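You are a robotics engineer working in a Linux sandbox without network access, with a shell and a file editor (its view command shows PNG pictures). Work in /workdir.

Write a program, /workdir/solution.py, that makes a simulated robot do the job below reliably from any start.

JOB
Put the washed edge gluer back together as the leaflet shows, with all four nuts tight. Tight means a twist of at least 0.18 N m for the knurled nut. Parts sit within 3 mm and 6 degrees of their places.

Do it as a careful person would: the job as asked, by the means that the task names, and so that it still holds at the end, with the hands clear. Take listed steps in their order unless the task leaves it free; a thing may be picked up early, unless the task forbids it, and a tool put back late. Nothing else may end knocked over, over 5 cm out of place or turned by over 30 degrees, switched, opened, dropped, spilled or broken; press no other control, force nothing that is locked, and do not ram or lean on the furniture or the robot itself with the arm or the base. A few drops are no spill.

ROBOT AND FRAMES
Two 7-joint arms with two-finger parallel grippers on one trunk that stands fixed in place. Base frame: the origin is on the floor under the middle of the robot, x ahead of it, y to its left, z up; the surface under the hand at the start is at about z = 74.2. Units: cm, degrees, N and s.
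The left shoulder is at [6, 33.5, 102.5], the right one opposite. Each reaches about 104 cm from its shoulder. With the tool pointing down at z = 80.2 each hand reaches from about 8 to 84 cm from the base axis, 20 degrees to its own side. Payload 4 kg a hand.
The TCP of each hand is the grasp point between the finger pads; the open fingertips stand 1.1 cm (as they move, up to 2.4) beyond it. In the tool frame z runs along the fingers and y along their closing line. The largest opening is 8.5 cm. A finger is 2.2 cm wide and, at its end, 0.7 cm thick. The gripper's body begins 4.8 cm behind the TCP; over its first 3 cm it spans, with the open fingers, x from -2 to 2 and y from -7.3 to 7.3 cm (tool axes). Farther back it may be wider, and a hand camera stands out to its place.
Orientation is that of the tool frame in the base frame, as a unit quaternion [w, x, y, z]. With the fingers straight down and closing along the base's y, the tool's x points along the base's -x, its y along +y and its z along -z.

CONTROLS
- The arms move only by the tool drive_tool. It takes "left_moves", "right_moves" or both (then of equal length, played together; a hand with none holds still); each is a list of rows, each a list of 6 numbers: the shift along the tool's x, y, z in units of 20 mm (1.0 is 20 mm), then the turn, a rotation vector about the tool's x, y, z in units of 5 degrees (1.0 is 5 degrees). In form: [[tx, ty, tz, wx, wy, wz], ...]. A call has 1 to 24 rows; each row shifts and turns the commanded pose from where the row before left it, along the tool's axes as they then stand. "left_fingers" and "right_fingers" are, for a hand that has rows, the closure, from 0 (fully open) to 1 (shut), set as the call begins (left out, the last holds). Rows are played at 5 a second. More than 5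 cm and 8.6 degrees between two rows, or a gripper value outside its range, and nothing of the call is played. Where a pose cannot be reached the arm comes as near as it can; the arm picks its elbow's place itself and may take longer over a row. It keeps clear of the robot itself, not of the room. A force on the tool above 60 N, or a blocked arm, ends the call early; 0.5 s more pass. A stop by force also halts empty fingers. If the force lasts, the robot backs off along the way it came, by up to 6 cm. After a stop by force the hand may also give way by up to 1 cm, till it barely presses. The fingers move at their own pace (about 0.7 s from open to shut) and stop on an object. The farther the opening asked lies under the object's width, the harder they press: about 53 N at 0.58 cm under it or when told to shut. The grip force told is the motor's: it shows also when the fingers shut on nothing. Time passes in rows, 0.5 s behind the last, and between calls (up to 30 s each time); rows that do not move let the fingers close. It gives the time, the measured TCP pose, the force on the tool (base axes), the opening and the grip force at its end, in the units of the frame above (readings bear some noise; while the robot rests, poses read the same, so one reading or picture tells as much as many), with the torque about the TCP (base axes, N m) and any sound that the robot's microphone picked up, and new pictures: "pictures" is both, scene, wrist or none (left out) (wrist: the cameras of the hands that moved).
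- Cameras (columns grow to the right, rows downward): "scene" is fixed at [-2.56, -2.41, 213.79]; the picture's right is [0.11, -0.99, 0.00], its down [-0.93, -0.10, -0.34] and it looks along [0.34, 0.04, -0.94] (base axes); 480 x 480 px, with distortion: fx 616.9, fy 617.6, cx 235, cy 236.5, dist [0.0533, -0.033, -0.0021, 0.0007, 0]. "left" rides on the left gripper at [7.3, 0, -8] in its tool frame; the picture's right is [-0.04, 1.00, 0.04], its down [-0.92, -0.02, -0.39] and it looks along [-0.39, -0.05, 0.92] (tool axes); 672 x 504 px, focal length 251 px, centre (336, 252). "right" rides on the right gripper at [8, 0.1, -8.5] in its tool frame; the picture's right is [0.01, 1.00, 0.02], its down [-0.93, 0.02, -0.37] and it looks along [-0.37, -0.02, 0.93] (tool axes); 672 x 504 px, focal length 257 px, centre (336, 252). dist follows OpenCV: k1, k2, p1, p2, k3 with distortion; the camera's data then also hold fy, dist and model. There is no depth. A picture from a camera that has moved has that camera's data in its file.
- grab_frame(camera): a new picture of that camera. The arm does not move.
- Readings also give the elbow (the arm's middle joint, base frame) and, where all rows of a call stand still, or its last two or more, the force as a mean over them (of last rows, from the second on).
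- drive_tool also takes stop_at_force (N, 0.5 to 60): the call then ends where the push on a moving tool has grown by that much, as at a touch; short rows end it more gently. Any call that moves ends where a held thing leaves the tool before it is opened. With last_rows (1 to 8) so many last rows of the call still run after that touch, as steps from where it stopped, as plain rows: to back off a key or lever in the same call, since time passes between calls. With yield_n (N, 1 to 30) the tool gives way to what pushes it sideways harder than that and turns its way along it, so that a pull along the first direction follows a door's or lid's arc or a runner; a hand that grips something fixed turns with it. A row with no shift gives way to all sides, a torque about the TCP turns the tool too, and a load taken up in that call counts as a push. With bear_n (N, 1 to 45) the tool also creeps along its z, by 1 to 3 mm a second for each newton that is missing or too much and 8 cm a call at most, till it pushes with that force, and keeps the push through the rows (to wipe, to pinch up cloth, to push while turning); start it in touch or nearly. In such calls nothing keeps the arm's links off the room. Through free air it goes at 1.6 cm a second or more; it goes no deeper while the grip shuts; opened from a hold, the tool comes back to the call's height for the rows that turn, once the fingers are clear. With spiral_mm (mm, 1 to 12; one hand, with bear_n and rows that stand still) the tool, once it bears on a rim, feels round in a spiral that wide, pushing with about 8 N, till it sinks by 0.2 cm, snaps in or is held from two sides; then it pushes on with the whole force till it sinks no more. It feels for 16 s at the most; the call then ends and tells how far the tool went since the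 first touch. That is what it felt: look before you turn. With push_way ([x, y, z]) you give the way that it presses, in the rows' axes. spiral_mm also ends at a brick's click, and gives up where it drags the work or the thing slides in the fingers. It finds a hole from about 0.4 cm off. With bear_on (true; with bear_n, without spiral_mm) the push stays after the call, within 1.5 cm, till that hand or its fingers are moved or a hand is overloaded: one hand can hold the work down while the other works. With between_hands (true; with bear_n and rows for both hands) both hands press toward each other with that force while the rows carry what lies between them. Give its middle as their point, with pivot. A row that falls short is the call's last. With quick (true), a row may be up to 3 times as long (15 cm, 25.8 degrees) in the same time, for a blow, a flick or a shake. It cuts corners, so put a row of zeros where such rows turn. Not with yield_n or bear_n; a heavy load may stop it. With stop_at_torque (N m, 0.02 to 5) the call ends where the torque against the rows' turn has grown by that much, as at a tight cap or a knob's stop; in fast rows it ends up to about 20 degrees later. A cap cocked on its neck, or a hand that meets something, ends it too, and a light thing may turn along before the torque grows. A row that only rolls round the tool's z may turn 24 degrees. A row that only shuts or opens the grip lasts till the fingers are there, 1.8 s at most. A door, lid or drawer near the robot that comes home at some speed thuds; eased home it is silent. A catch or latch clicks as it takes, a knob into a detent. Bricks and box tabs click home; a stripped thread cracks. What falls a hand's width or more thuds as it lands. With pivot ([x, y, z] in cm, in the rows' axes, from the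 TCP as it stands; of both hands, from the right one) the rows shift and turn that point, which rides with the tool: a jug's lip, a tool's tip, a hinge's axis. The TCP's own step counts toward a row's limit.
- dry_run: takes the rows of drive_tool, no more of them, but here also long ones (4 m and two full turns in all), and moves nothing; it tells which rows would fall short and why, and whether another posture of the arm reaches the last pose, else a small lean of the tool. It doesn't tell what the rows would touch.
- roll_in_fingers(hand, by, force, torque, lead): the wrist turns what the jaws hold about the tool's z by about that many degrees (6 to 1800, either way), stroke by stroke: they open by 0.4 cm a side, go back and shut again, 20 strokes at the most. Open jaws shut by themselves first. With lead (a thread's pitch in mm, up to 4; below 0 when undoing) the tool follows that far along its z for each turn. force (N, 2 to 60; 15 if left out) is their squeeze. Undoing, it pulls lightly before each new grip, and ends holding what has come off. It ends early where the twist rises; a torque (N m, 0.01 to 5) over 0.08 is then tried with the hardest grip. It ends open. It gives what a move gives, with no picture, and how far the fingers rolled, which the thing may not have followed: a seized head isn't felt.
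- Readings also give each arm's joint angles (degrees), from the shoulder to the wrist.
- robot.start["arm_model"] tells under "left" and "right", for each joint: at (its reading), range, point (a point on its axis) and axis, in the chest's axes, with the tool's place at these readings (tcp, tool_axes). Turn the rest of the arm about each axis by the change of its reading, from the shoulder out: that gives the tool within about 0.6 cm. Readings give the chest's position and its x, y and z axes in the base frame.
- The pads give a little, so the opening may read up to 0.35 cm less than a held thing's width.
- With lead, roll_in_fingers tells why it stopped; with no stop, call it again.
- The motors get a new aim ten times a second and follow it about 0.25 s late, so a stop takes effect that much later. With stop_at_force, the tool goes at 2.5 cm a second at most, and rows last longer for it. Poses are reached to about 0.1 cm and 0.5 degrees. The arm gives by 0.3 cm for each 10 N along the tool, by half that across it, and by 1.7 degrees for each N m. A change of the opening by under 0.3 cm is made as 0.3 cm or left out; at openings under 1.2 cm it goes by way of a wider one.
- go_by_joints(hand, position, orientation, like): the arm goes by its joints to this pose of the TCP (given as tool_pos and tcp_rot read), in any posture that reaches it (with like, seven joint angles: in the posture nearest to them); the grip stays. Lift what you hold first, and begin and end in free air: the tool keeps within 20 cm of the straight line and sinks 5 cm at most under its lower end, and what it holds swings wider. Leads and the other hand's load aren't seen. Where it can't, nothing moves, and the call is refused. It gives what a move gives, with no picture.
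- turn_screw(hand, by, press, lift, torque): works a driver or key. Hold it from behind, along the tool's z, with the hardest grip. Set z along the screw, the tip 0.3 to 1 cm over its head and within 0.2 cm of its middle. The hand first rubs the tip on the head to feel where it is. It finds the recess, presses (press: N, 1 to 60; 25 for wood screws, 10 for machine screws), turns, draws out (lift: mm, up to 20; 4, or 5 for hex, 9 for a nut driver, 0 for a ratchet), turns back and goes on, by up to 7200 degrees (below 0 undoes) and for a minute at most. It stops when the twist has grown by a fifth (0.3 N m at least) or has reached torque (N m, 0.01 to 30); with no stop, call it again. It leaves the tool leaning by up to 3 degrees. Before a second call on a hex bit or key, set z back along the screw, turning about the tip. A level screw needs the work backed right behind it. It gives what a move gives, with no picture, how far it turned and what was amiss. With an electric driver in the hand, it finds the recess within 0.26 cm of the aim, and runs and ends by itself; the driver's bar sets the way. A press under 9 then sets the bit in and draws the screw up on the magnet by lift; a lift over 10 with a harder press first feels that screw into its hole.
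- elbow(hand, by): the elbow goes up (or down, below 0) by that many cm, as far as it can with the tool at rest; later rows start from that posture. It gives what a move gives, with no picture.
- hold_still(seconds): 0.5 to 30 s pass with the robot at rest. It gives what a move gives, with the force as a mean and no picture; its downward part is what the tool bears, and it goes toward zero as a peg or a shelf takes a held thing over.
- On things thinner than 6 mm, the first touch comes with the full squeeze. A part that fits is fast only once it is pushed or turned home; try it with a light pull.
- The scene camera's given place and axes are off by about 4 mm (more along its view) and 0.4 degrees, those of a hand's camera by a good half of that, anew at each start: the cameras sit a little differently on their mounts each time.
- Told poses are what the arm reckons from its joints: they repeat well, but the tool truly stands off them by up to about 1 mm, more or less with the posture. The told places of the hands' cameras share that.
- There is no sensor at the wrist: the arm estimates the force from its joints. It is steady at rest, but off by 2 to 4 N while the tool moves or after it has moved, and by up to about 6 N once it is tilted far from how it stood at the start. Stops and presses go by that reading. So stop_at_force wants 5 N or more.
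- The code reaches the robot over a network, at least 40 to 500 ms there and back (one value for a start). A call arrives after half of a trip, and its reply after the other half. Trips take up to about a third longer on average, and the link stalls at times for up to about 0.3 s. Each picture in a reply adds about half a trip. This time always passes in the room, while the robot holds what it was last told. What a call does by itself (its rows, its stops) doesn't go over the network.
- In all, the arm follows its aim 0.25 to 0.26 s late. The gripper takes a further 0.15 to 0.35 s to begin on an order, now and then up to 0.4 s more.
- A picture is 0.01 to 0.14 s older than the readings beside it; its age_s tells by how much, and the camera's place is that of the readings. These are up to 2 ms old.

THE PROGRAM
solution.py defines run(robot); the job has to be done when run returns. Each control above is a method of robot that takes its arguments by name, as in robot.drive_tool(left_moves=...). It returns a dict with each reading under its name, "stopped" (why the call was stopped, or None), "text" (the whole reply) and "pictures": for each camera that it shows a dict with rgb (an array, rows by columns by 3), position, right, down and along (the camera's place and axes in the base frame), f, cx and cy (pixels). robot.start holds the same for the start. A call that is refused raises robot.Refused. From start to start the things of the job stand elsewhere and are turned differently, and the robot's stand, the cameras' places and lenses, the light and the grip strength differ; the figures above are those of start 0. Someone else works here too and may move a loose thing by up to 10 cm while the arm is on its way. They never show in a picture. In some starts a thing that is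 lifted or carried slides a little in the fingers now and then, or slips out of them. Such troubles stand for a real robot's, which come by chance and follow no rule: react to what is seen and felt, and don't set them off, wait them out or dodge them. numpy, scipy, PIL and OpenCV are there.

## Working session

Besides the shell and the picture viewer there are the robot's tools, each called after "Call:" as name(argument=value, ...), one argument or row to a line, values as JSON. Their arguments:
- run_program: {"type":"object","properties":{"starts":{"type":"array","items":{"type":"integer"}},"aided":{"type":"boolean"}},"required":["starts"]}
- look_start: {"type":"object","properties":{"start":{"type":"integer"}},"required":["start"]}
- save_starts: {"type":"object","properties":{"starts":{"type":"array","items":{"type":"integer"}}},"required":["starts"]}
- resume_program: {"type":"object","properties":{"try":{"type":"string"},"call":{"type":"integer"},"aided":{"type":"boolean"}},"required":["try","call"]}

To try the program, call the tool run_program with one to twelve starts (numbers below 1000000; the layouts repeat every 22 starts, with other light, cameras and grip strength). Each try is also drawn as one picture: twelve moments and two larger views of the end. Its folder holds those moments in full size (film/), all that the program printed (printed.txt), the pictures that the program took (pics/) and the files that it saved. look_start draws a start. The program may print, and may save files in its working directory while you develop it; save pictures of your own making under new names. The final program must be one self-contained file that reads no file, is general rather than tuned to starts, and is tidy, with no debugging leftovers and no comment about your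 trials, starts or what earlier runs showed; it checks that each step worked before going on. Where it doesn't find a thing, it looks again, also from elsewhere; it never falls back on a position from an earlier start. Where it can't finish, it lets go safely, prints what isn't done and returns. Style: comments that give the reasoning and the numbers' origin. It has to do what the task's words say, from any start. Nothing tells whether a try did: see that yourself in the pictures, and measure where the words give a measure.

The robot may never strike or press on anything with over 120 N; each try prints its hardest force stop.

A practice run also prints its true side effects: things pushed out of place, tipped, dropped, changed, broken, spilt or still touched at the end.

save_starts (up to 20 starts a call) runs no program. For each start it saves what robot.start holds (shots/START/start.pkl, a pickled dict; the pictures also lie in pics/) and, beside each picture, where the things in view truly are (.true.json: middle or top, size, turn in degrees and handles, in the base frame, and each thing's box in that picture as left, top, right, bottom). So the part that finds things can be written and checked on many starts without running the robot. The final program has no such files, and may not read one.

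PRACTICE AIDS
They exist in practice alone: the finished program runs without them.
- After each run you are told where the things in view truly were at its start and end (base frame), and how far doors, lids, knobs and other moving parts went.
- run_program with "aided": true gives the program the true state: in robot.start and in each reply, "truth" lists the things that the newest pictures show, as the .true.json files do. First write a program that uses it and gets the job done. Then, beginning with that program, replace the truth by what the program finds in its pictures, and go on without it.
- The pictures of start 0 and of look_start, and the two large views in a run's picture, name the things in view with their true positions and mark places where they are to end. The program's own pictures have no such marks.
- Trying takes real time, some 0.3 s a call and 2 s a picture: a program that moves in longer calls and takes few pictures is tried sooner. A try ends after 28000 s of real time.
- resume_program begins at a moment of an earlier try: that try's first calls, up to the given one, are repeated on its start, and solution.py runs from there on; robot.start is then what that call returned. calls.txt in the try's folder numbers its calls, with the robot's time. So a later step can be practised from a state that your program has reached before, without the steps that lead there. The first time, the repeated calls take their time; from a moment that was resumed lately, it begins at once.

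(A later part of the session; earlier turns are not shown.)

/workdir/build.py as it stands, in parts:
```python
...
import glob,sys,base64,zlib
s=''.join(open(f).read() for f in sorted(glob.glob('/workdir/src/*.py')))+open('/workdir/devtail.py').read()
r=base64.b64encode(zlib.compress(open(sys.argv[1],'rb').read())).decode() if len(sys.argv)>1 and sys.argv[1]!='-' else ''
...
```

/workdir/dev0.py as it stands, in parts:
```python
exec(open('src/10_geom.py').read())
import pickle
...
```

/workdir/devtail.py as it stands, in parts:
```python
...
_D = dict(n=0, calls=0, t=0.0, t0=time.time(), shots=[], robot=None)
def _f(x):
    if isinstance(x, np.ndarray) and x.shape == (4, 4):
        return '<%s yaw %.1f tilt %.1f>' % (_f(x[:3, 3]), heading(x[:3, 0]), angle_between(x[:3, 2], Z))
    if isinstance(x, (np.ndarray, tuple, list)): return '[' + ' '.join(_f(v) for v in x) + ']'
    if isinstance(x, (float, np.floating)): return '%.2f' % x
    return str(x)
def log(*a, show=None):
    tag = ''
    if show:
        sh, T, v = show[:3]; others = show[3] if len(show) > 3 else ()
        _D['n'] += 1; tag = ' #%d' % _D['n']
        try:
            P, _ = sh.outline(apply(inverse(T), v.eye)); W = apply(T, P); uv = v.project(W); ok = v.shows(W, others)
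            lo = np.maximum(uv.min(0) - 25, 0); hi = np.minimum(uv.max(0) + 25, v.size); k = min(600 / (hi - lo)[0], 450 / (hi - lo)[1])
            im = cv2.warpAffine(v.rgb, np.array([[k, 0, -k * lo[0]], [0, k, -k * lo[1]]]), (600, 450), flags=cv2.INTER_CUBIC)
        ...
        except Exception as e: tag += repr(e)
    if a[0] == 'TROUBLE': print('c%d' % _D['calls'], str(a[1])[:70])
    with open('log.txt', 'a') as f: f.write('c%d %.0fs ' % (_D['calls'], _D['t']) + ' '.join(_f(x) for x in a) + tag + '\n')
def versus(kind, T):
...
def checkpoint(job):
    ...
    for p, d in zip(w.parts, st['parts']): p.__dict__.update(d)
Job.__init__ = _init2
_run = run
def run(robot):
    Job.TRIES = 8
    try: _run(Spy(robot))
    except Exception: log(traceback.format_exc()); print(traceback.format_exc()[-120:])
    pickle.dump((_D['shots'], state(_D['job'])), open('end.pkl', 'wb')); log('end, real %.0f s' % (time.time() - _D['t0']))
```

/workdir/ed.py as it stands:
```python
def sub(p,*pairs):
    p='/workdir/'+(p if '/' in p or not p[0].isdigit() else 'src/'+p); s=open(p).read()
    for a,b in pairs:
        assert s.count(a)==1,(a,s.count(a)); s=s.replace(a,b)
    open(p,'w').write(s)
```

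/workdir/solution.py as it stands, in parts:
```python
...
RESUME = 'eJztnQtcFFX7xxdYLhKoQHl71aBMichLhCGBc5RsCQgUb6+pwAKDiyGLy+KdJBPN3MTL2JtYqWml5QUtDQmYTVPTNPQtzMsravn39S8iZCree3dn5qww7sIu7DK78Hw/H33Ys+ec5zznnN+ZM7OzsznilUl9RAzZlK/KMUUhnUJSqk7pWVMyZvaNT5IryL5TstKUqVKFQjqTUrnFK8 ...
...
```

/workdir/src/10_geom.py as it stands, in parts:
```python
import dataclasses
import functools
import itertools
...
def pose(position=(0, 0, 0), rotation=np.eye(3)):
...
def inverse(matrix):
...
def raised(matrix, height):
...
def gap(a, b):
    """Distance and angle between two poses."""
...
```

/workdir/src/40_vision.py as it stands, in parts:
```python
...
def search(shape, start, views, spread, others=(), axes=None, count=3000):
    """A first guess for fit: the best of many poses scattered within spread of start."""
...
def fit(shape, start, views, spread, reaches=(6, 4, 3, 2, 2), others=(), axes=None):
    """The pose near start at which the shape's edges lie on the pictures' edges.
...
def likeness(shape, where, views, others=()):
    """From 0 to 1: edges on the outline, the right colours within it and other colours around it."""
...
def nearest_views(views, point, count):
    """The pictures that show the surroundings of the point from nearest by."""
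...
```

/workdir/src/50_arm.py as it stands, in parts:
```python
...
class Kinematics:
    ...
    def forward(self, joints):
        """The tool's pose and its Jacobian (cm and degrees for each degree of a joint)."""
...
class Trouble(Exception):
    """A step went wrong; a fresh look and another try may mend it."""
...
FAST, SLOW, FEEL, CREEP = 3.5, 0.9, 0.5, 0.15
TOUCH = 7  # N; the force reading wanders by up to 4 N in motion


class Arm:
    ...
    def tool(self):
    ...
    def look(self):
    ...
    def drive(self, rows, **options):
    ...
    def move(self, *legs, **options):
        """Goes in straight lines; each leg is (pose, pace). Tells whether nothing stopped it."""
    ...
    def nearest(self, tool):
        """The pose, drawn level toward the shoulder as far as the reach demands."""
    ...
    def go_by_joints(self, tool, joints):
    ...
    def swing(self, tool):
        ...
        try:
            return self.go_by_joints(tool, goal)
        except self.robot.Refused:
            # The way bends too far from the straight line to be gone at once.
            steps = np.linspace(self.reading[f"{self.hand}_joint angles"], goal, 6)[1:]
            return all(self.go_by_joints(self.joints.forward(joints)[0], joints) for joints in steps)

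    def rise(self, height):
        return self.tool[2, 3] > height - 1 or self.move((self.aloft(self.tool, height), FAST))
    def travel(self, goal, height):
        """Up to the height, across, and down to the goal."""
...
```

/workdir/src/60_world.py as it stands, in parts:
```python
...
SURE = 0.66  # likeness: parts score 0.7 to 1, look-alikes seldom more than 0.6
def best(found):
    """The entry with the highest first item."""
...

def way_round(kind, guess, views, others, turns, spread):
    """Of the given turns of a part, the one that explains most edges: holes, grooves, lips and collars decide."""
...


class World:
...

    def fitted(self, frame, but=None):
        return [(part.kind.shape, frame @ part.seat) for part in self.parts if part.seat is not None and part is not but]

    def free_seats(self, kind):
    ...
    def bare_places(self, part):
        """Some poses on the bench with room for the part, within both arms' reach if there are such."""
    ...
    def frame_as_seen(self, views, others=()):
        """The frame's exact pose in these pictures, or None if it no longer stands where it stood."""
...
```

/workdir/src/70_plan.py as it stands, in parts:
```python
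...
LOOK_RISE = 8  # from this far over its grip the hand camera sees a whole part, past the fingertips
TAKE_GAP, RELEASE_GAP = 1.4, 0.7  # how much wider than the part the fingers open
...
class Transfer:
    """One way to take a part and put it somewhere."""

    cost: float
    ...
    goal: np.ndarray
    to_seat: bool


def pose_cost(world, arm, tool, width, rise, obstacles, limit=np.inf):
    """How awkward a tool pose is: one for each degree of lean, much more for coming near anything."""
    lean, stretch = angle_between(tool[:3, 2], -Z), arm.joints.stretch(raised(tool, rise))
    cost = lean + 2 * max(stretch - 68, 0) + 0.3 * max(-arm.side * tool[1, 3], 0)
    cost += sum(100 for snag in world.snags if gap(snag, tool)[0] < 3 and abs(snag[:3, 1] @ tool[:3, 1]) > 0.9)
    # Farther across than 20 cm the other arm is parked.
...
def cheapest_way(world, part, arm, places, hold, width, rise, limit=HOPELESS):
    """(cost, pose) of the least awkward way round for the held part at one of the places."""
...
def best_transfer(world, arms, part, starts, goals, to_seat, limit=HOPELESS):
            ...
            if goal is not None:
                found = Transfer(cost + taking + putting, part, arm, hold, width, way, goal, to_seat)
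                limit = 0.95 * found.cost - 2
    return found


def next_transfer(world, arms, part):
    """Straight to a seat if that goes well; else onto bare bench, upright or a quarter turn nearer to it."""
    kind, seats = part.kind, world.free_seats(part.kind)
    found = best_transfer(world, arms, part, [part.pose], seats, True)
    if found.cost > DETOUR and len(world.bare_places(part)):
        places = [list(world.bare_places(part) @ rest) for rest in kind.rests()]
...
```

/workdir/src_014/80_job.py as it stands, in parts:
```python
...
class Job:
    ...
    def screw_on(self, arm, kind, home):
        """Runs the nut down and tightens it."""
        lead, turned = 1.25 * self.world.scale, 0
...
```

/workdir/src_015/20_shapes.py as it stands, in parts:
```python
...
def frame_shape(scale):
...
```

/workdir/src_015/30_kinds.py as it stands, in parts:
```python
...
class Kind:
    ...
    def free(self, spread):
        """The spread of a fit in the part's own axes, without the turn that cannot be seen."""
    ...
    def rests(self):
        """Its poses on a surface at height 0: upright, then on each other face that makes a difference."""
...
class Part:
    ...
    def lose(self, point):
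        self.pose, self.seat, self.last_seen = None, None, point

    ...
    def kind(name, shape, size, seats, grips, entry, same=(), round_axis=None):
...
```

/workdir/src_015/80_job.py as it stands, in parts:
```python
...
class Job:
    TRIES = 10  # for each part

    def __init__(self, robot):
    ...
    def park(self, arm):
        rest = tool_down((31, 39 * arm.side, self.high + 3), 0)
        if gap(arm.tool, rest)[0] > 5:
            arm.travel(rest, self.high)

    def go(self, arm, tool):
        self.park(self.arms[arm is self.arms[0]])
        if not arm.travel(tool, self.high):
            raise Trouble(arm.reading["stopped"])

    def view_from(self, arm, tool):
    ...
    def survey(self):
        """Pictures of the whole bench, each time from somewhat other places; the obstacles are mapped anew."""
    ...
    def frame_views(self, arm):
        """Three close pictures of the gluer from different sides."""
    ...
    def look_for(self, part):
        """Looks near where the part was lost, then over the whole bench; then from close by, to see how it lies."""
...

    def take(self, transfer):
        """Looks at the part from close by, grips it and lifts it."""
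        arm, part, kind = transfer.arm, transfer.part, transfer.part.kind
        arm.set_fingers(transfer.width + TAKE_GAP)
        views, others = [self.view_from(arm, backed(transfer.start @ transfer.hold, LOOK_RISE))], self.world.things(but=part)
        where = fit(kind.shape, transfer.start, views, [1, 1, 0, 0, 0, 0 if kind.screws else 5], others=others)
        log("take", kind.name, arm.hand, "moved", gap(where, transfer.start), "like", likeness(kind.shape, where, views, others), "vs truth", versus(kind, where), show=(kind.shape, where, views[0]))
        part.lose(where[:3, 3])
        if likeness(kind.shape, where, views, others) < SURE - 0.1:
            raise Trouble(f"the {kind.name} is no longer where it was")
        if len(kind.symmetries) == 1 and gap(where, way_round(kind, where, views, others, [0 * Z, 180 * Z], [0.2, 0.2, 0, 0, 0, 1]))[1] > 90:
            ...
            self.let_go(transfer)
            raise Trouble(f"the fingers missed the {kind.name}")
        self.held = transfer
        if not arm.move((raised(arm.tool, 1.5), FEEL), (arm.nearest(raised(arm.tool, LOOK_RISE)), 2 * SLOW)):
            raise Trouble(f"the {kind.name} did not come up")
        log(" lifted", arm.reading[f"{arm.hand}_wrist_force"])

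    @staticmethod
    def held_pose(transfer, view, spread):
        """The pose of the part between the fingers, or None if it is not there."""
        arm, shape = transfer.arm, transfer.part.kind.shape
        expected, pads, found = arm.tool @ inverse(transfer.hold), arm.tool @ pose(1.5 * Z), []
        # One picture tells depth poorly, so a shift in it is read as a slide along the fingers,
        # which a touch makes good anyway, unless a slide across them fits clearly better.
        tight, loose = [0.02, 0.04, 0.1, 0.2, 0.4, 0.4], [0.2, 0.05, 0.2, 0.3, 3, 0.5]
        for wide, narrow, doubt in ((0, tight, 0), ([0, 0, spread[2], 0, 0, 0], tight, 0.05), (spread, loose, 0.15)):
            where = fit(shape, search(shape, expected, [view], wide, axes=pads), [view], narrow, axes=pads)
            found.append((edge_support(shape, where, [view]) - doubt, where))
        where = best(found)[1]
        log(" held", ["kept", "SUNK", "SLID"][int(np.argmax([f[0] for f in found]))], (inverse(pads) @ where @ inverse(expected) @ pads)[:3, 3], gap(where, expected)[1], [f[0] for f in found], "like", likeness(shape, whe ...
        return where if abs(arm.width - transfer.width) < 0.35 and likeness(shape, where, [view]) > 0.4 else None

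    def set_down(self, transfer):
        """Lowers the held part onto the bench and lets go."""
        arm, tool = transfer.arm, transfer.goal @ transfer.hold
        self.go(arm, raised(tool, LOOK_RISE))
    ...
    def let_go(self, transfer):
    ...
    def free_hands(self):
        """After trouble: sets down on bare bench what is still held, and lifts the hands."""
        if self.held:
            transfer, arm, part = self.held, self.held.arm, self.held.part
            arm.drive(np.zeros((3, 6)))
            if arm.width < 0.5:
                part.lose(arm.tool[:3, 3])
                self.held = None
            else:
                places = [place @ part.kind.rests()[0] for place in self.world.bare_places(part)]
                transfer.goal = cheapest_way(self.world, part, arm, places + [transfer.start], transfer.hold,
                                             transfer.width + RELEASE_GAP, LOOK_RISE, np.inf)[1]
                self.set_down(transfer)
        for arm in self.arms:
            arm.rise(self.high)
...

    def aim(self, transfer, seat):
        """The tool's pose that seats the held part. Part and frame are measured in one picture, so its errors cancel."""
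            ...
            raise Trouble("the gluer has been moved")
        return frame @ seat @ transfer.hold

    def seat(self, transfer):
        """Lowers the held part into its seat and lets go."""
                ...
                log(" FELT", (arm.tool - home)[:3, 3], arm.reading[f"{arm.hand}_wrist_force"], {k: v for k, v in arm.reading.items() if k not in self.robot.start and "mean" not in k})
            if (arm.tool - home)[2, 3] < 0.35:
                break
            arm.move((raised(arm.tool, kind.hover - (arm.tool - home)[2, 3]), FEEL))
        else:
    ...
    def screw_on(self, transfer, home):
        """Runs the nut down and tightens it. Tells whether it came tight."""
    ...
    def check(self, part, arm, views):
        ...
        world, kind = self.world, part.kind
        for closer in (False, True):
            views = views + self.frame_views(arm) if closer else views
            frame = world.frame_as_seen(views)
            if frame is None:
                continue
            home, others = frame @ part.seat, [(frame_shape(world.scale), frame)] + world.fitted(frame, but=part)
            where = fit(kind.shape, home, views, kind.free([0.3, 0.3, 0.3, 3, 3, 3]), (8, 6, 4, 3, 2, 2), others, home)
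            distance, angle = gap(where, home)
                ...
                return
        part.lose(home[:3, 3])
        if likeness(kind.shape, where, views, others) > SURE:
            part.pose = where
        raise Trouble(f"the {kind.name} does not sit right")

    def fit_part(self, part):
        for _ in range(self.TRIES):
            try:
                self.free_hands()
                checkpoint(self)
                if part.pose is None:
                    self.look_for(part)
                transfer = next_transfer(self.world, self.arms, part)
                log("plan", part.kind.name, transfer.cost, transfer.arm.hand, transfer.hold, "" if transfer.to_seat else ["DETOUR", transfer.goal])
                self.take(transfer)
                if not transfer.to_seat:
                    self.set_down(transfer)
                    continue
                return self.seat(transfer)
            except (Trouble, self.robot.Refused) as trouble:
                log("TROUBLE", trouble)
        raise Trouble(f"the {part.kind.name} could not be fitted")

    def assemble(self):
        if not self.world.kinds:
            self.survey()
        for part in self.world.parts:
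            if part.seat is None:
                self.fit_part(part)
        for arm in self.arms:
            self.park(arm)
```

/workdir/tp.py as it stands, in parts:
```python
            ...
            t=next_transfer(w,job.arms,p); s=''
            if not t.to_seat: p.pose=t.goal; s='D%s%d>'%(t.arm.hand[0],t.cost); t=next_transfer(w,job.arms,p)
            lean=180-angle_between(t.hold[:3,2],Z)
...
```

Call:
resume_program(
  try="015_start15",
  call=618,
)

```text
start 15: the program ran to its end; ended at 2155 s after 10 calls; force stops 0; side effects: gluer feed is still touched; picture: runs/020_start15/film.png
truly, at the start (base frame, cm): gluer frame middle [57.6, 8.4, 78.1], turned -92.0 degrees; glue pan middle [35.2, 20.0, 74.4], turned -176.0 degrees; glue roller middle [38.5, 31.6, 75.2], turned -13.0 degrees; pressure roller middle [60.2, 27.4, 76.1], turned -89.0 degrees; bearing block middle [36.7, 6.4, 74.7], turned 96.0 degrees; bearing cap middle [57.9, -27.9, 73.7], turned -34.0 degrees; bearing block middle [58.8, -13.3, 74.7], turned -51.0 degrees; bearing cap middle [40.8, 13.8, 73.7], turned -85.0 degrees; glue wiper middle [72.9, -9.6, 73.8], turned -61.0 degrees; feed table middle [36.6, -6.2, 73.4], turned -91.0 degrees; delivery table middle [43.7, -18.8, 73.4], turned -158.0 degrees; side guide middle [66.5, 24.4, 73.9], turned -160.0 degrees; knurled nut middle [47.6, -8.7, 73.6], turned -105.0 degrees; knurled nut middle [40.0, -34.4, 73.6], turned 4.0 degrees; knurled nut middle [65.7, -8.1, 73.6], turned 68.0 degrees; knurled nut middle [76.6, -28.1, 73.6], turned 179.0 degrees
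truly, at the end (base frame, cm): gluer frame middle [57.6, 8.4, 78.1], turned -92.0 degrees; glue pan middle [57.6, 8.4, 75.7], turned 88.0 degrees; glue roller middle [57.6, 7.7, 77.8], turned -92.0 degrees; pressure roller middle [57.7, 8.5, 81.2], turned -92.0 degrees; bearing block middle [57.9, 14.3, 79.5], turned -92.0 degrees; bearing cap middle [57.4, 2.5, 81.9], turned 88.0 degrees; bearing block middle [57.5, 2.5, 79.5], turned 88.0 degrees; bearing cap middle [57.9, 14.4, 81.9], turned 88.0 degrees; glue wiper middle [60.5, 8.4, 78.1], turned -92.0 degrees; feed table middle [48.7, -25.0, 97.2], turned 0.0 degrees; delivery table middle [63.8, 8.2, 79.4], turned -92.0 degrees; side guide middle [66.5, 24.4, 73.9], turned -160.0 degrees; knurled nut middle [59.9, 2.5, 83.1], turned -179.0 degrees; knurled nut middle [55.0, 2.6, 83.1], turned -66.0 degrees; knurled nut middle [60.3, 14.2, 83.1], turned -165.0 degrees; knurled nut middle [55.4, 14.4, 83.1], turned 61.0 degrees
[84.8, 28.3, 81.8, 117.8, 127.9, -28.7, 30.9] [31.01, 39.0, 102.04]
home refused [ 11.  19.   0.  94.   0.  67. -11.] it found no way there; nothing
step ok [75.4, 26.9, 71.4, 115.0, 110.9, -16.8, 27.0] [61.14, -16.86, 102.52] [11.9, -14.29, 139.71] None
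step ok [66.1, 25.9, 61.0, 111.6, 101.9, -4.4, 14.6] [66.28, -20.07, 105.64] [14.4, -16.09, 140.09] None
step ok [55.2, 24.0, 48.1, 108.5, 79.5, 9.1, 16.5] [68.65, -25.4, 107.31] [16.69, -19.01, 140.7] None
step ok [47.2, 23.6, 40.3, 105.6, 63.4, 19.4, 10.8] [68.14, -30.83, 106.56] [18.2, -20.8, 140.89] None
step ok [38.1, 22.5, 30.3, 102.6, 47.7, 31.4, 5.3] [64.96, -34.53, 104.03] [19.32, -23.41, 141.19] None
step ok [29.7, 21.5, 21.2, 99.8, 31.6, 43.0, 0.3] [59.89, -34.9, 100.69] [19.8, -25.8, 141.6] None
step ok [19.7, 20.1, 10.1, 97.0, 15.8, 54.9, -5.1] [53.91, -31.47, 98.47] [19.9, -28.61, 142.0] None
step ok [10.4, 19.2, -0.2, 93.6, 0.0, 67.3, -10.6] [47.97, -24.97, 99.03] [19.71, -31.01, 142.21] None
home ok [10.5, 19.2, -0.2, 93.7, 0.1, 67.2, -10.6] [47.97, -24.95, 99.01] [19.71, -31.01, 142.21] None
```

```bash
cd /workdir && python - <<'EOF'
from ed import sub
sub('10_geom.py',("import dataclasses\n","import contextlib\nimport dataclasses\n"))
sub('50_arm.py',
('''        try:
            return self.go_by_joints(tool, goal)
        except self.robot.Refused:
            # The way bends too far from the straight line to be gone at once.
            steps = np.linspace(self.reading[f"{self.hand}_joint angles"], goal, 6)[1:]
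            return all(self.go_by_joints(self.joints.forward(joints)[0], joints) for joints in steps)
''','''        with contextlib.suppress(self.robot.Refused):
            return self.go_by_joints(tool, goal)
        # A way that leads through the straight wrist is found only in short steps.
        start = self.reading[f"{self.hand}_joint angles"]
        for joints in np.linspace(start, goal, 2 + int(np.abs(goal - start).max() / 14))[1:-1]:
            with contextlib.suppress(self.robot.Refused):
                if not self.go_by_joints(self.joints.forward(joints)[0], joints):
                    return False
        return self.go_by_joints(tool, goal)
'''))
sub('80_job.py',
("    TRIES = 10  # for each part\n","    TRIES = 20  # for each part; standing up a fallen one takes up to four of them\n"),
('''    def take(self, transfer):
        """Looks at the part from close by, grips it and lifts it."""
''','''    def grip(self, transfer):
        """Looks at the part from close by and shuts the fingers on it."""
'''),
('''            raise Trouble(f"the fingers missed the {kind.name}")
        self.held = transfer
        if not arm.move((raised(arm.tool, 1.5), FEEL), (arm.nearest(raised(arm.tool, LOOK_RISE)), 2 * SLOW)):
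            raise Trouble(f"the {kind.name} did not come up")
        log(" lifted", arm.reading[f"{arm.hand}_wrist_force"])
''','''            raise Trouble(f"the fingers missed the {kind.name}")

    def lift(self, transfer):
        """Lifts the gripped part. One that has caught on something is let go, not torn loose."""
        arm, self.held = transfer.arm, transfer
        grip = arm.tool
        if not arm.move((raised(grip, 3), FEEL), (arm.nearest(raised(grip, LOOK_RISE)), FEEL), stop_at_force=TUG):
            log(" lift", arm.reading["stopped"], arm.reading[f"{arm.hand}_wrist_force"])
            if self.still_holds():
                arm.move((grip, FEEL), stop_at_force=TUG)
                self.let_go(transfer)
            raise Trouble(f"the {transfer.part.kind.name} did not come up")
        log(" lifted", arm.reading[f"{arm.hand}_wrist_force"])

    def still_holds(self):
        """Whether a part is still between the fingers, which shut fully once it has slipped out."""
        if self.held:
            arm, part = self.held.arm, self.held.part
            arm.drive(np.zeros((3, 6)))
            if arm.width < 0.5:
                part.lose(arm.tool[:3, 3])
                self.held = None
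        return self.held is not None
'''),
('''        if self.held:
            transfer, arm, part = self.held, self.held.arm, self.held.part
            arm.drive(np.zeros((3, 6)))
            if arm.width < 0.5:
                part.lose(arm.tool[:3, 3])
                self.held = None
            else:
                places = [place @ part.kind.rests()[0] for place in self.world.bare_places(part)]
                transfer.goal = cheapest_way(self.world, part, arm, places + [transfer.start], transfer.hold,
                                             transfer.width + RELEASE_GAP, LOOK_RISE, np.inf)[1]
                self.set_down(transfer)
''','''        if self.still_holds():
            transfer, part = self.held, self.held.part
            places = [place @ part.kind.rests()[0] for place in self.world.bare_places(part)] + [transfer.start]
            goal = cheapest_way(self.world, part, transfer.arm, places, transfer.hold, transfer.width + RELEASE_GAP, LOOK_RISE)[1]
            transfer.goal = transfer.start if goal is None else goal
            self.set_down(transfer)
'''),
('''            if (arm.tool - home)[2, 3] < 0.35:
                break
''','''            # Sideways the arm gives and the holes have play, by less than 0.5 cm in all.
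            if (arm.tool - home)[2, 3] < 0.35 and np.linalg.norm((arm.tool - home)[:2, 3]) < 0.5:
                break
'''),
('''                self.take(transfer)
                if not transfer.to_seat:
                    self.set_down(transfer)
                    continue
                return self.seat(transfer)
''','''                self.grip(transfer)
                self.lift(transfer)
                if not transfer.to_seat:
                    self.set_down(transfer)
                    continue
                return self.seat(transfer)
'''))
sub('50_arm.py',("TOUCH = 7  # N; the force reading wanders by up to 4 N in motion\n","TOUCH = 7  # N; the force reading wanders by up to 4 N in motion\nTUG = 15  # N; that, and twice the weight of the heaviest part\n"))
EOF
sed -n '/def seat/,$p' src/80_job.py | head -50; grep -h " roll " runs/015_start6/log.txt | head -16; grep -h "nut" runs/015_start6/printed.txt | head
```

```text
    def seat(self, transfer):
        """Lowers the held part into its seat and lets go."""
        arm, kind = transfer.arm, transfer.part.kind
        seat = inverse(self.world.frame) @ transfer.goal
        self.go(arm, raised(transfer.goal @ transfer.hold, kind.hover))
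        for _ in range(3):
            home = self.aim(transfer, seat)
            # The second move starts from the measured pose and so makes good what the first one missed.
            if arm.move((raised(home, kind.hover - 0.5), FEEL), (raised(home, kind.entry + 0.8), FEEL), stop_at_force=TOUCH):
                entered = max(kind.entry - 1.5, 0.4)
                arm.move((raised(home, kind.entry + 0.3), FEEL), (raised(home, entered), CREEP),
                         (raised(home, 0.4), FEEL), (raised(home, -0.3), CREEP), stop_at_force=TOUCH)
            log(" seated", (arm.tool - home)[:3, 3], arm.reading[f"{arm.hand}_wrist_force"])
            left = (arm.tool - home)[2, 3]
            if kind.screws and left < kind.entry + 0.5:
                if self.screw_on(transfer, home):
                    break
                self.let_go(transfer)
                raise Trouble("a nut did not come tight")
            if 0.35 < left < kind.entry + 0.5:
                arm.feel_in()
                log(" FELT", (arm.tool - home)[:3, 3], arm.reading[f"{arm.hand}_wrist_force"], {k: v for k, v in arm.reading.items() if k not in self.robot.start and "mean" not in k})
            # Sideways the arm gives and the holes have play, by less than 0.5 cm in all.
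            if (arm.tool - home)[2, 3] < 0.35 and np.linalg.norm((arm.tool - home)[:2, 3]) < 0.5:
                break
            arm.move((raised(arm.tool, kind.hover - (arm.tool - home)[2, 3]), FEEL))
        else:
            raise Trouble(f"the {kind.name} does not go into its seat")
        self.let_go(transfer)
        views = [arm.look()]
        arm.move((arm.nearest(raised(arm.tool @ pose(-12 * X), self.high - arm.tool[2, 3])), FAST))
        transfer.part.seat = seat
        self.check(transfer.part, arm, views + [arm.look()])

    def screw_on(self, transfer, home):
        """Runs the nut down and tightens it. Tells whether it came tight."""
        arm, stops, misses, snug = transfer.arm, 0, 0, False
        # The thread is 6 to 7 turns long. The last twist is twice the 0.18 N m asked for, since the
        # torque reading is off by up to 0.15 N m; slick pads may slip short of that, so three stops do as well.
        for _ in range(14):
            arm.reading = self.robot.roll_in_fingers(hand=arm.hand, by=90 if snug else 540, torque=0.38 if snug else 0.25,
                                                     lead=THREAD_PITCH * self.world.scale)
            log(" roll", (arm.tool - home)[:3, 3], arm.reading["fingers rolled"], snug)
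            why = arm.reading["stopped"] or ""
            stops, misses = stops + ("twist" in why), misses + ("nothing" in why)
            if misses == 2 or stops == 3 or snug and "twist" in why:
                return "twist" in why
            if "nothing" in why:
                arm.set_fingers(transfer.width + RELEASE_GAP)
            snug = "twist" in why
c226 602s  roll [0.03 -0.02 0.72] 540.00 False
c228 651s  roll [-0.03 -0.01 0.01] 540.00 False
c230 698s  roll [-0.04 -0.01 -0.02] 540.00 False
c232 746s  roll [-0.02 0.05 0.05] 540.00 False
c234 791s  roll [-0.01 0.01 0.02] 426.00 False
c236 804s  roll [-0.03 0.05 0.01] 1.00 True
c257 894s  roll [0.01 -0.01 0.54] 540.00 False
c259 941s  roll [0.06 -0.01 0.03] 540.00 False
c261 990s  roll [0.01 -0.08 0.01] 540.00 False
c263 1039s  roll [0.01 -0.05 -0.00] 540.00 False
c265 1084s  roll [0.08 -0.07 0.08] 426.00 False
c267 1097s  roll [0.02 -0.00 0.02] 1.00 True
c288 1185s  roll [-0.03 -0.03 0.62] 540.00 False
c290 1234s  roll [-0.03 -0.05 0.15] 540.00 False
c292 1282s  roll [-0.06 -0.02 0.01] 540.00 False
c294 1330s  roll [-0.07 0.02 0.03] 540.00 False
```

```bash
cd /workdir && python - <<'EOF'
from ed import sub
sub('60_world.py',
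('''def way_round(''','''def locate(shape, guess, views, spread, others, axes=None):
    """The likeness and pose of the better of two fits: from the guess, and from a search round it."""
    starts = guess, search(shape, guess, views, spread, others, axes)
    fits = [fit(shape, start, views, spread, others=others, axes=axes) for start in starts]
    return best([(likeness(shape, where, views, others), where) for where in fits])


def way_round('''))
sub('70_plan.py',
('''    to_seat: bool

''','''    to_seat: bool

    @property
    def threaded(self):
        """Whether this is a nut that is on its stud already."""
        return self.to_seat and self.part.kind.screws and gap(self.start, self.goal)[0] < self.part.kind.entry + 0.3

'''),
('''    kind, seats = part.kind, world.free_seats(part.kind)
''','''    kind, seats = part.kind, world.free_seats(part.kind)
    seats = [seat for seat in seats if gap(seat, part.pose)[0] < 2] or seats
'''))
s=open('src/80_job.py').read()
a=s.index('    def fit_part(self, part):')
s=s[:a]+'''    def fit_part(self, part):
        """One try at the part. Tells whether it is fitted now, and not only laid ready for that."""
        checkpoint(self)
        if part.pose is None:
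            self.look_for(part)
        transfer = next_transfer(self.world, self.arms, part)
        log("plan", part.kind.name, transfer.cost, transfer.arm.hand, transfer.hold, "" if transfer.to_seat else ["DETOUR", transfer.goal])
        self.grip(transfer)
        if transfer.threaded:
            self.screw_on(transfer, raised(transfer.arm.tool, (transfer.goal - transfer.start)[2, 3]))
        else:
            self.lift(transfer)
            if not transfer.to_seat:
                self.set_down(transfer)
                return False
            self.seat(transfer)
        self.let_go(transfer)
        self.check(transfer)
        return True

    def persist(self, step, tries):
        """Repeats a step, each time with free hands, till it tells that it has worked."""
        for _ in range(tries):
            try:
                self.free_hands()
                if step():
                    return True
            except (Trouble, self.robot.Refused) as trouble:
                print(f"Trouble: {trouble}")
                log("TROUBLE", trouble)
        return False

    def assemble(self):
        """Fits the parts in the leaflet's order, up to the first one that cannot be fitted."""
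        if self.persist(self.survey, 3):
            for part in self.world.parts:
                if not self.persist(functools.partial(self.fit_part, part), self.TRIES):
                    return

    def finish(self):
        """Lets go of what is still held, clears the hands and tells what is left undone."""
        if not self.persist(lambda: True, 3) and self.still_holds():
            # With no way to a bare spot, the part goes straight down till it rests on something.
            self.held.arm.move((raised(self.held.arm.tool, -30), FEEL), stop_at_force=TOUCH)
            self.let_go(self.held)
        for arm in self.arms:
            self.persist(functools.partial(self.park, arm), 2)
        missing = [part.kind.name for part in self.world.parts if part.seat is None]
        if not self.world.parts:
            print("Not done: the gluer was not found, so nothing is fitted.")
        elif missing:
            print(f"Not done: still to be fitted are {', '.join(missing)}.")
        else:
            print("The gluer is put together and its four nuts are tight.")


'''
open('src/80_job.py','w').write(s)
sub('80_job.py',
('''        if gap(arm.tool, rest)[0] > 5:
            arm.travel(rest, self.high)
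''','''        return gap(arm.tool, rest)[0] < 5 or arm.travel(rest, self.high)
'''),
('''        self.park(self.arms[arm is self.arms[0]])
        if not arm.travel(tool, self.high):
            raise Trouble(arm.reading["stopped"])
''','''        other = self.arms[arm is self.arms[0]]
        if not self.park(other):
            raise Trouble(other.reading["stopped"])
        if not arm.travel(tool, self.high):
            raise Trouble(arm.reading["stopped"])
'''),
('''        where = fit(kind.shape, transfer.start, views, [1, 1, 0, 0, 0, 0 if kind.screws else 5], others=others)
''','''        score, where = locate(kind.shape, transfer.start, views, [1.3, 1.3, 0, 0, 0, 0 if kind.screws else 8], others)
'''),
('''        if likeness(kind.shape, where, views, others) < SURE - 0.1:
            raise Trouble(f"the {kind.name} is no longer''','''        if score < SURE - 0.1:
            raise Trouble(f"the {kind.name} is no longer'''),
('''        """Lowers the held part into its seat and lets go."""
        arm, kind = transfer.arm, transfer.part.kind
        seat = inverse(self.world.frame) @ transfer.goal
''','''        """Lowers the held part into its seat; a nut is screwed on."""
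        arm, kind = transfer.arm, transfer.part.kind
'''),
("home = self.aim(transfer, seat)","home = self.aim(transfer)"),
("def aim(self, transfer, seat):","def aim(self, transfer):"),
("return frame @ seat @ transfer.hold","return frame @ transfer.seat @ transfer.hold"),
('''                if self.screw_on(transfer, home):
                    break
                self.let_go(transfer)
                raise Trouble("a nut did not come tight")
''','''                return self.screw_on(transfer, home)
'''),
('''< 0.5:
                break
            arm.move((raised(arm.tool, kind.hover - (arm.tool - home)[2, 3]), FEEL))
        else:
            raise Trouble(f"the {kind.name} does not go into its seat")
        self.let_go(transfer)
        views = [arm.look()]
        arm.move((arm.nearest(raised(arm.tool @ pose(-12 * X), self.high - arm.tool[2, 3])), FAST))
        transfer.part.seat = seat
        self.check(transfer.part, arm, views + [arm.look()])
''','''< 0.5:
                return
            self.lift(transfer, kind.hover - (arm.tool - home)[2, 3])
        raise Trouble(f"the {kind.name} does not go into its seat")
'''),
("def lift(self, transfer):","def lift(self, transfer, height=LOOK_RISE):"),
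("(raised(grip, 3), FEEL), (arm.nearest(raised(grip, LOOK_RISE)), FEEL)","(arm.nearest(raised(grip, height)), FEEL)"),
('''"""Runs the nut down and tightens it. Tells whether it came tight."""''','''"""Runs the nut down and tightens it."""'''),
('''        arm, stops, misses, snug = transfer.arm, 0, 0, False
''','''        arm, stops, misses, snug, self.held = transfer.arm, 0, 0, False, None
'''),
('''            if misses == 2 or stops == 3 or snug and "twist" in why:
                return "twist" in why
''','''            if "twist" in why and (snug or stops == 3):
                return
            if misses == 2:
                break
'''),
('''CREEP), stop_at_force=TOUCH)
        return False

    def check(self, part, arm, views):
        """Makes sure by pictures that the part sits in its seat; if not, it counts as loose again."""
        world, kind = self.world, part.kind
''','''CREEP), stop_at_force=TOUCH)
        self.let_go(transfer)
        raise Trouble("a nut did not come tight")

    def check(self, transfer):
        """Counts the part as fitted only if pictures show it in its seat."""
        world, arm, part, kind = self.world, transfer.arm, transfer.part, transfer.part.kind
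        views = [arm.look()]
        arm.move((arm.nearest(raised(arm.tool @ pose(-12 * X), self.high - arm.tool[2, 3])), FAST))
        views.append(arm.look())
'''),
('''            frame = world.frame_as_seen(views)
            if frame is None:
                continue
            home, others = frame @ part.seat, [(frame_shape(world.scale), frame)] + world.fitted(frame, but=part)
''','''            frame = world.frame_as_seen(views)
            frame = world.frame if frame is None else frame
            home, others = frame @ transfer.seat, [(frame_shape(world.scale), frame)] + world.fitted(frame)
'''),
('''> 0.55:
                return
        part.lose(home[:3, 3])
        if likeness(kind.shape, where, views, others) > SURE:
            part.pose = where
''','''> 0.55:
                part.seat = transfer.seat
                return
        score, where = locate(kind.shape, where, views, kind.free([1.5, 1.5, 1.5, 10, 10, 10]), others, home)
        part.pose = where if score > SURE else None
'''))
sub('60_world.py',('''    def fitted(self, frame, but=None):
        return [(part.kind.shape, frame @ part.seat) for part in self.parts if part.seat is not None and part is not but]
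''','''    def fitted(self, frame):
        return [(part.kind.shape, frame @ part.seat) for part in self.parts if part.seat is not None]
'''))
sub('70_plan.py',
('''    to_seat: bool
''','''    seat: np.ndarray  # the goal in the frame's axes, or None if the goal is on the bench
'''),
("return self.to_seat and self.part.kind.screws and gap(self.start, self.goal)[0] < self.part.kind.entry + 0.3",
 "kind = self.part.kind\n        return kind.screws and self.seat is not None and gap(self.start, self.goal)[0] < kind.entry + 0.3"),
('''                found = Transfer(cost + taking + putting, part, arm, hold, width, way, goal, to_seat)
''','''                seat = inverse(world.frame) @ goal if to_seat else None
                found = Transfer(cost + taking + putting, part, arm, hold, width, way, goal, seat)
'''))
sub('80_job.py',('"" if transfer.to_seat else','"" if transfer.seat is not None else'),("if not transfer.to_seat:","if transfer.seat is None:"))
sub('30_kinds.py',("self.pose, self.seat, self.last_seen = None, None, point","self.pose, self.last_seen = None, point"))
open('src/90_run.py','w').write('''def run(robot):
    job = Job(robot)
    try:
        job.assemble()
    finally:
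        job.finish()
''')
sub('devtail.py',
("    if a[0] == 'TROUBLE': print('c%d' % _D['calls'], str(a[1])[:70])\n",""),
("def _f(x):","import builtins\ndef print(*a): builtins.print('c%d' % _D['calls'], *[str(x).replace('Trouble: ', '')[:300 if len(a) > 1 else 60] for x in a])\ndef _f(x):"),
("Job.TRIES = 8","Job.TRIES = 12"),
("Job.__init__ = _init2\n","""Job.__init__ = _init2
_persist = Job.persist
def _persist2(self, step, tries):
    if RESUME and (step == self.survey or getattr(step, 'func', 0) == self.fit_part and step.args[0].seat is not None): return True
    return _persist(self, step, tries)
Job.persist = _persist2
"""))
EOF
sed -i 's/not t.to_seat/t.seat is None/' tp.py tp2.py; grep -n "to_seat" tp2.py; python build.py && timeout 550 python tp.py 15 16 17 18 19 20 21
```

```text
21:                    if t.to_seat: break
built; undefined: set()
15 pan:r11 rol:l11 wip:Dr26>r71t blo:l5 blo:r5 rol:l1 cap:r6 cap:l4 nut:l3 nut:r8 nut:r1 nut:Dr9>l0 tab:l6 tab:l3 gui:l6 3s
16 pan:l4 rol:l9 wip:r70t blo:l3 blo:r4 rol:l16 cap:r4 cap:r7 nut:r1 nut:r1 nut:r4 nut:r22 tab:r1 tab:r2 gui:l4 2s
17 pan:l5 rol:l8 wip:r49t blo:r30/12 blo:r6 rol:l0 cap:r6 cap:r4 nut:l0 nut:r2 nut:l13 nut:r0 tab:r28 tab:r4 gui:r5 1s
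18 pan:l9 rol:l11 wip:r67t blo:l7 blo:r5 rol:l1 cap:l4 cap:r7 nut:r0 nut:l2 nut:r7 nut:Dr0>l1 tab:r63/12 tab:r2 gui:r6 3s
19 pan:l20 rol:l8 wip:r63t blo:l5 blo:r6 rol:l3 cap:l22 cap:l5 nut:r1 nut:r11 nut:Dr1>l0 nut:l0 tab:l1 tab:l7 gui:l7 3s
20 pan:l6 rol:l9 wip:r78t blo:r3 blo:r8 rol:l0 cap:r7 cap:r7 nut:r0 nut:l36 nut:r0 nut:l1 tab:l4 tab:l4 gui:r8 1s
21 pan:l39 rol:l8 wip:l56t blo:r22 blo:r5 rol:l0 cap:r4 cap:l7 nut:r1 nut:l1 nut:r0 nut:l10 tab:l6 tab:r13 gui:r6 2s
```

```bash
cd /workdir && python - <<'EOF'
from ed import sub
sub('80_job.py',
('''        arm, stops, misses, snug, self.held = transfer.arm, 0, 0, False, None
''','''        arm, stops, misses, snug = transfer.arm, 0, 0, False
'''),
('''            transfer, part = self.held, self.held.part
''','''            transfer, part = self.held, self.held.part
            if transfer.arm.tool[2, 3] < self.high - 12:
                self.lift(transfer)
'''),
('''        for closer in (False, True):
            views = views + self.frame_views(arm) if closer else views
            frame = world.frame_as_seen(views)
            frame = world.frame if frame is None else frame
''','''        for closer in (False, True):
            views += self.frame_views(arm) if closer else []
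            frame = world.frame_as_seen(views)
            if frame is None:
                views, frame = nearest_views(self.survey(), world.frame[:3, 3], 6), world.frame
'''))
sub('tp2.py',("if t.to_seat:","if t.seat is not None:"))
EOF
python build.py
```

```text
built; undefined: set()
```

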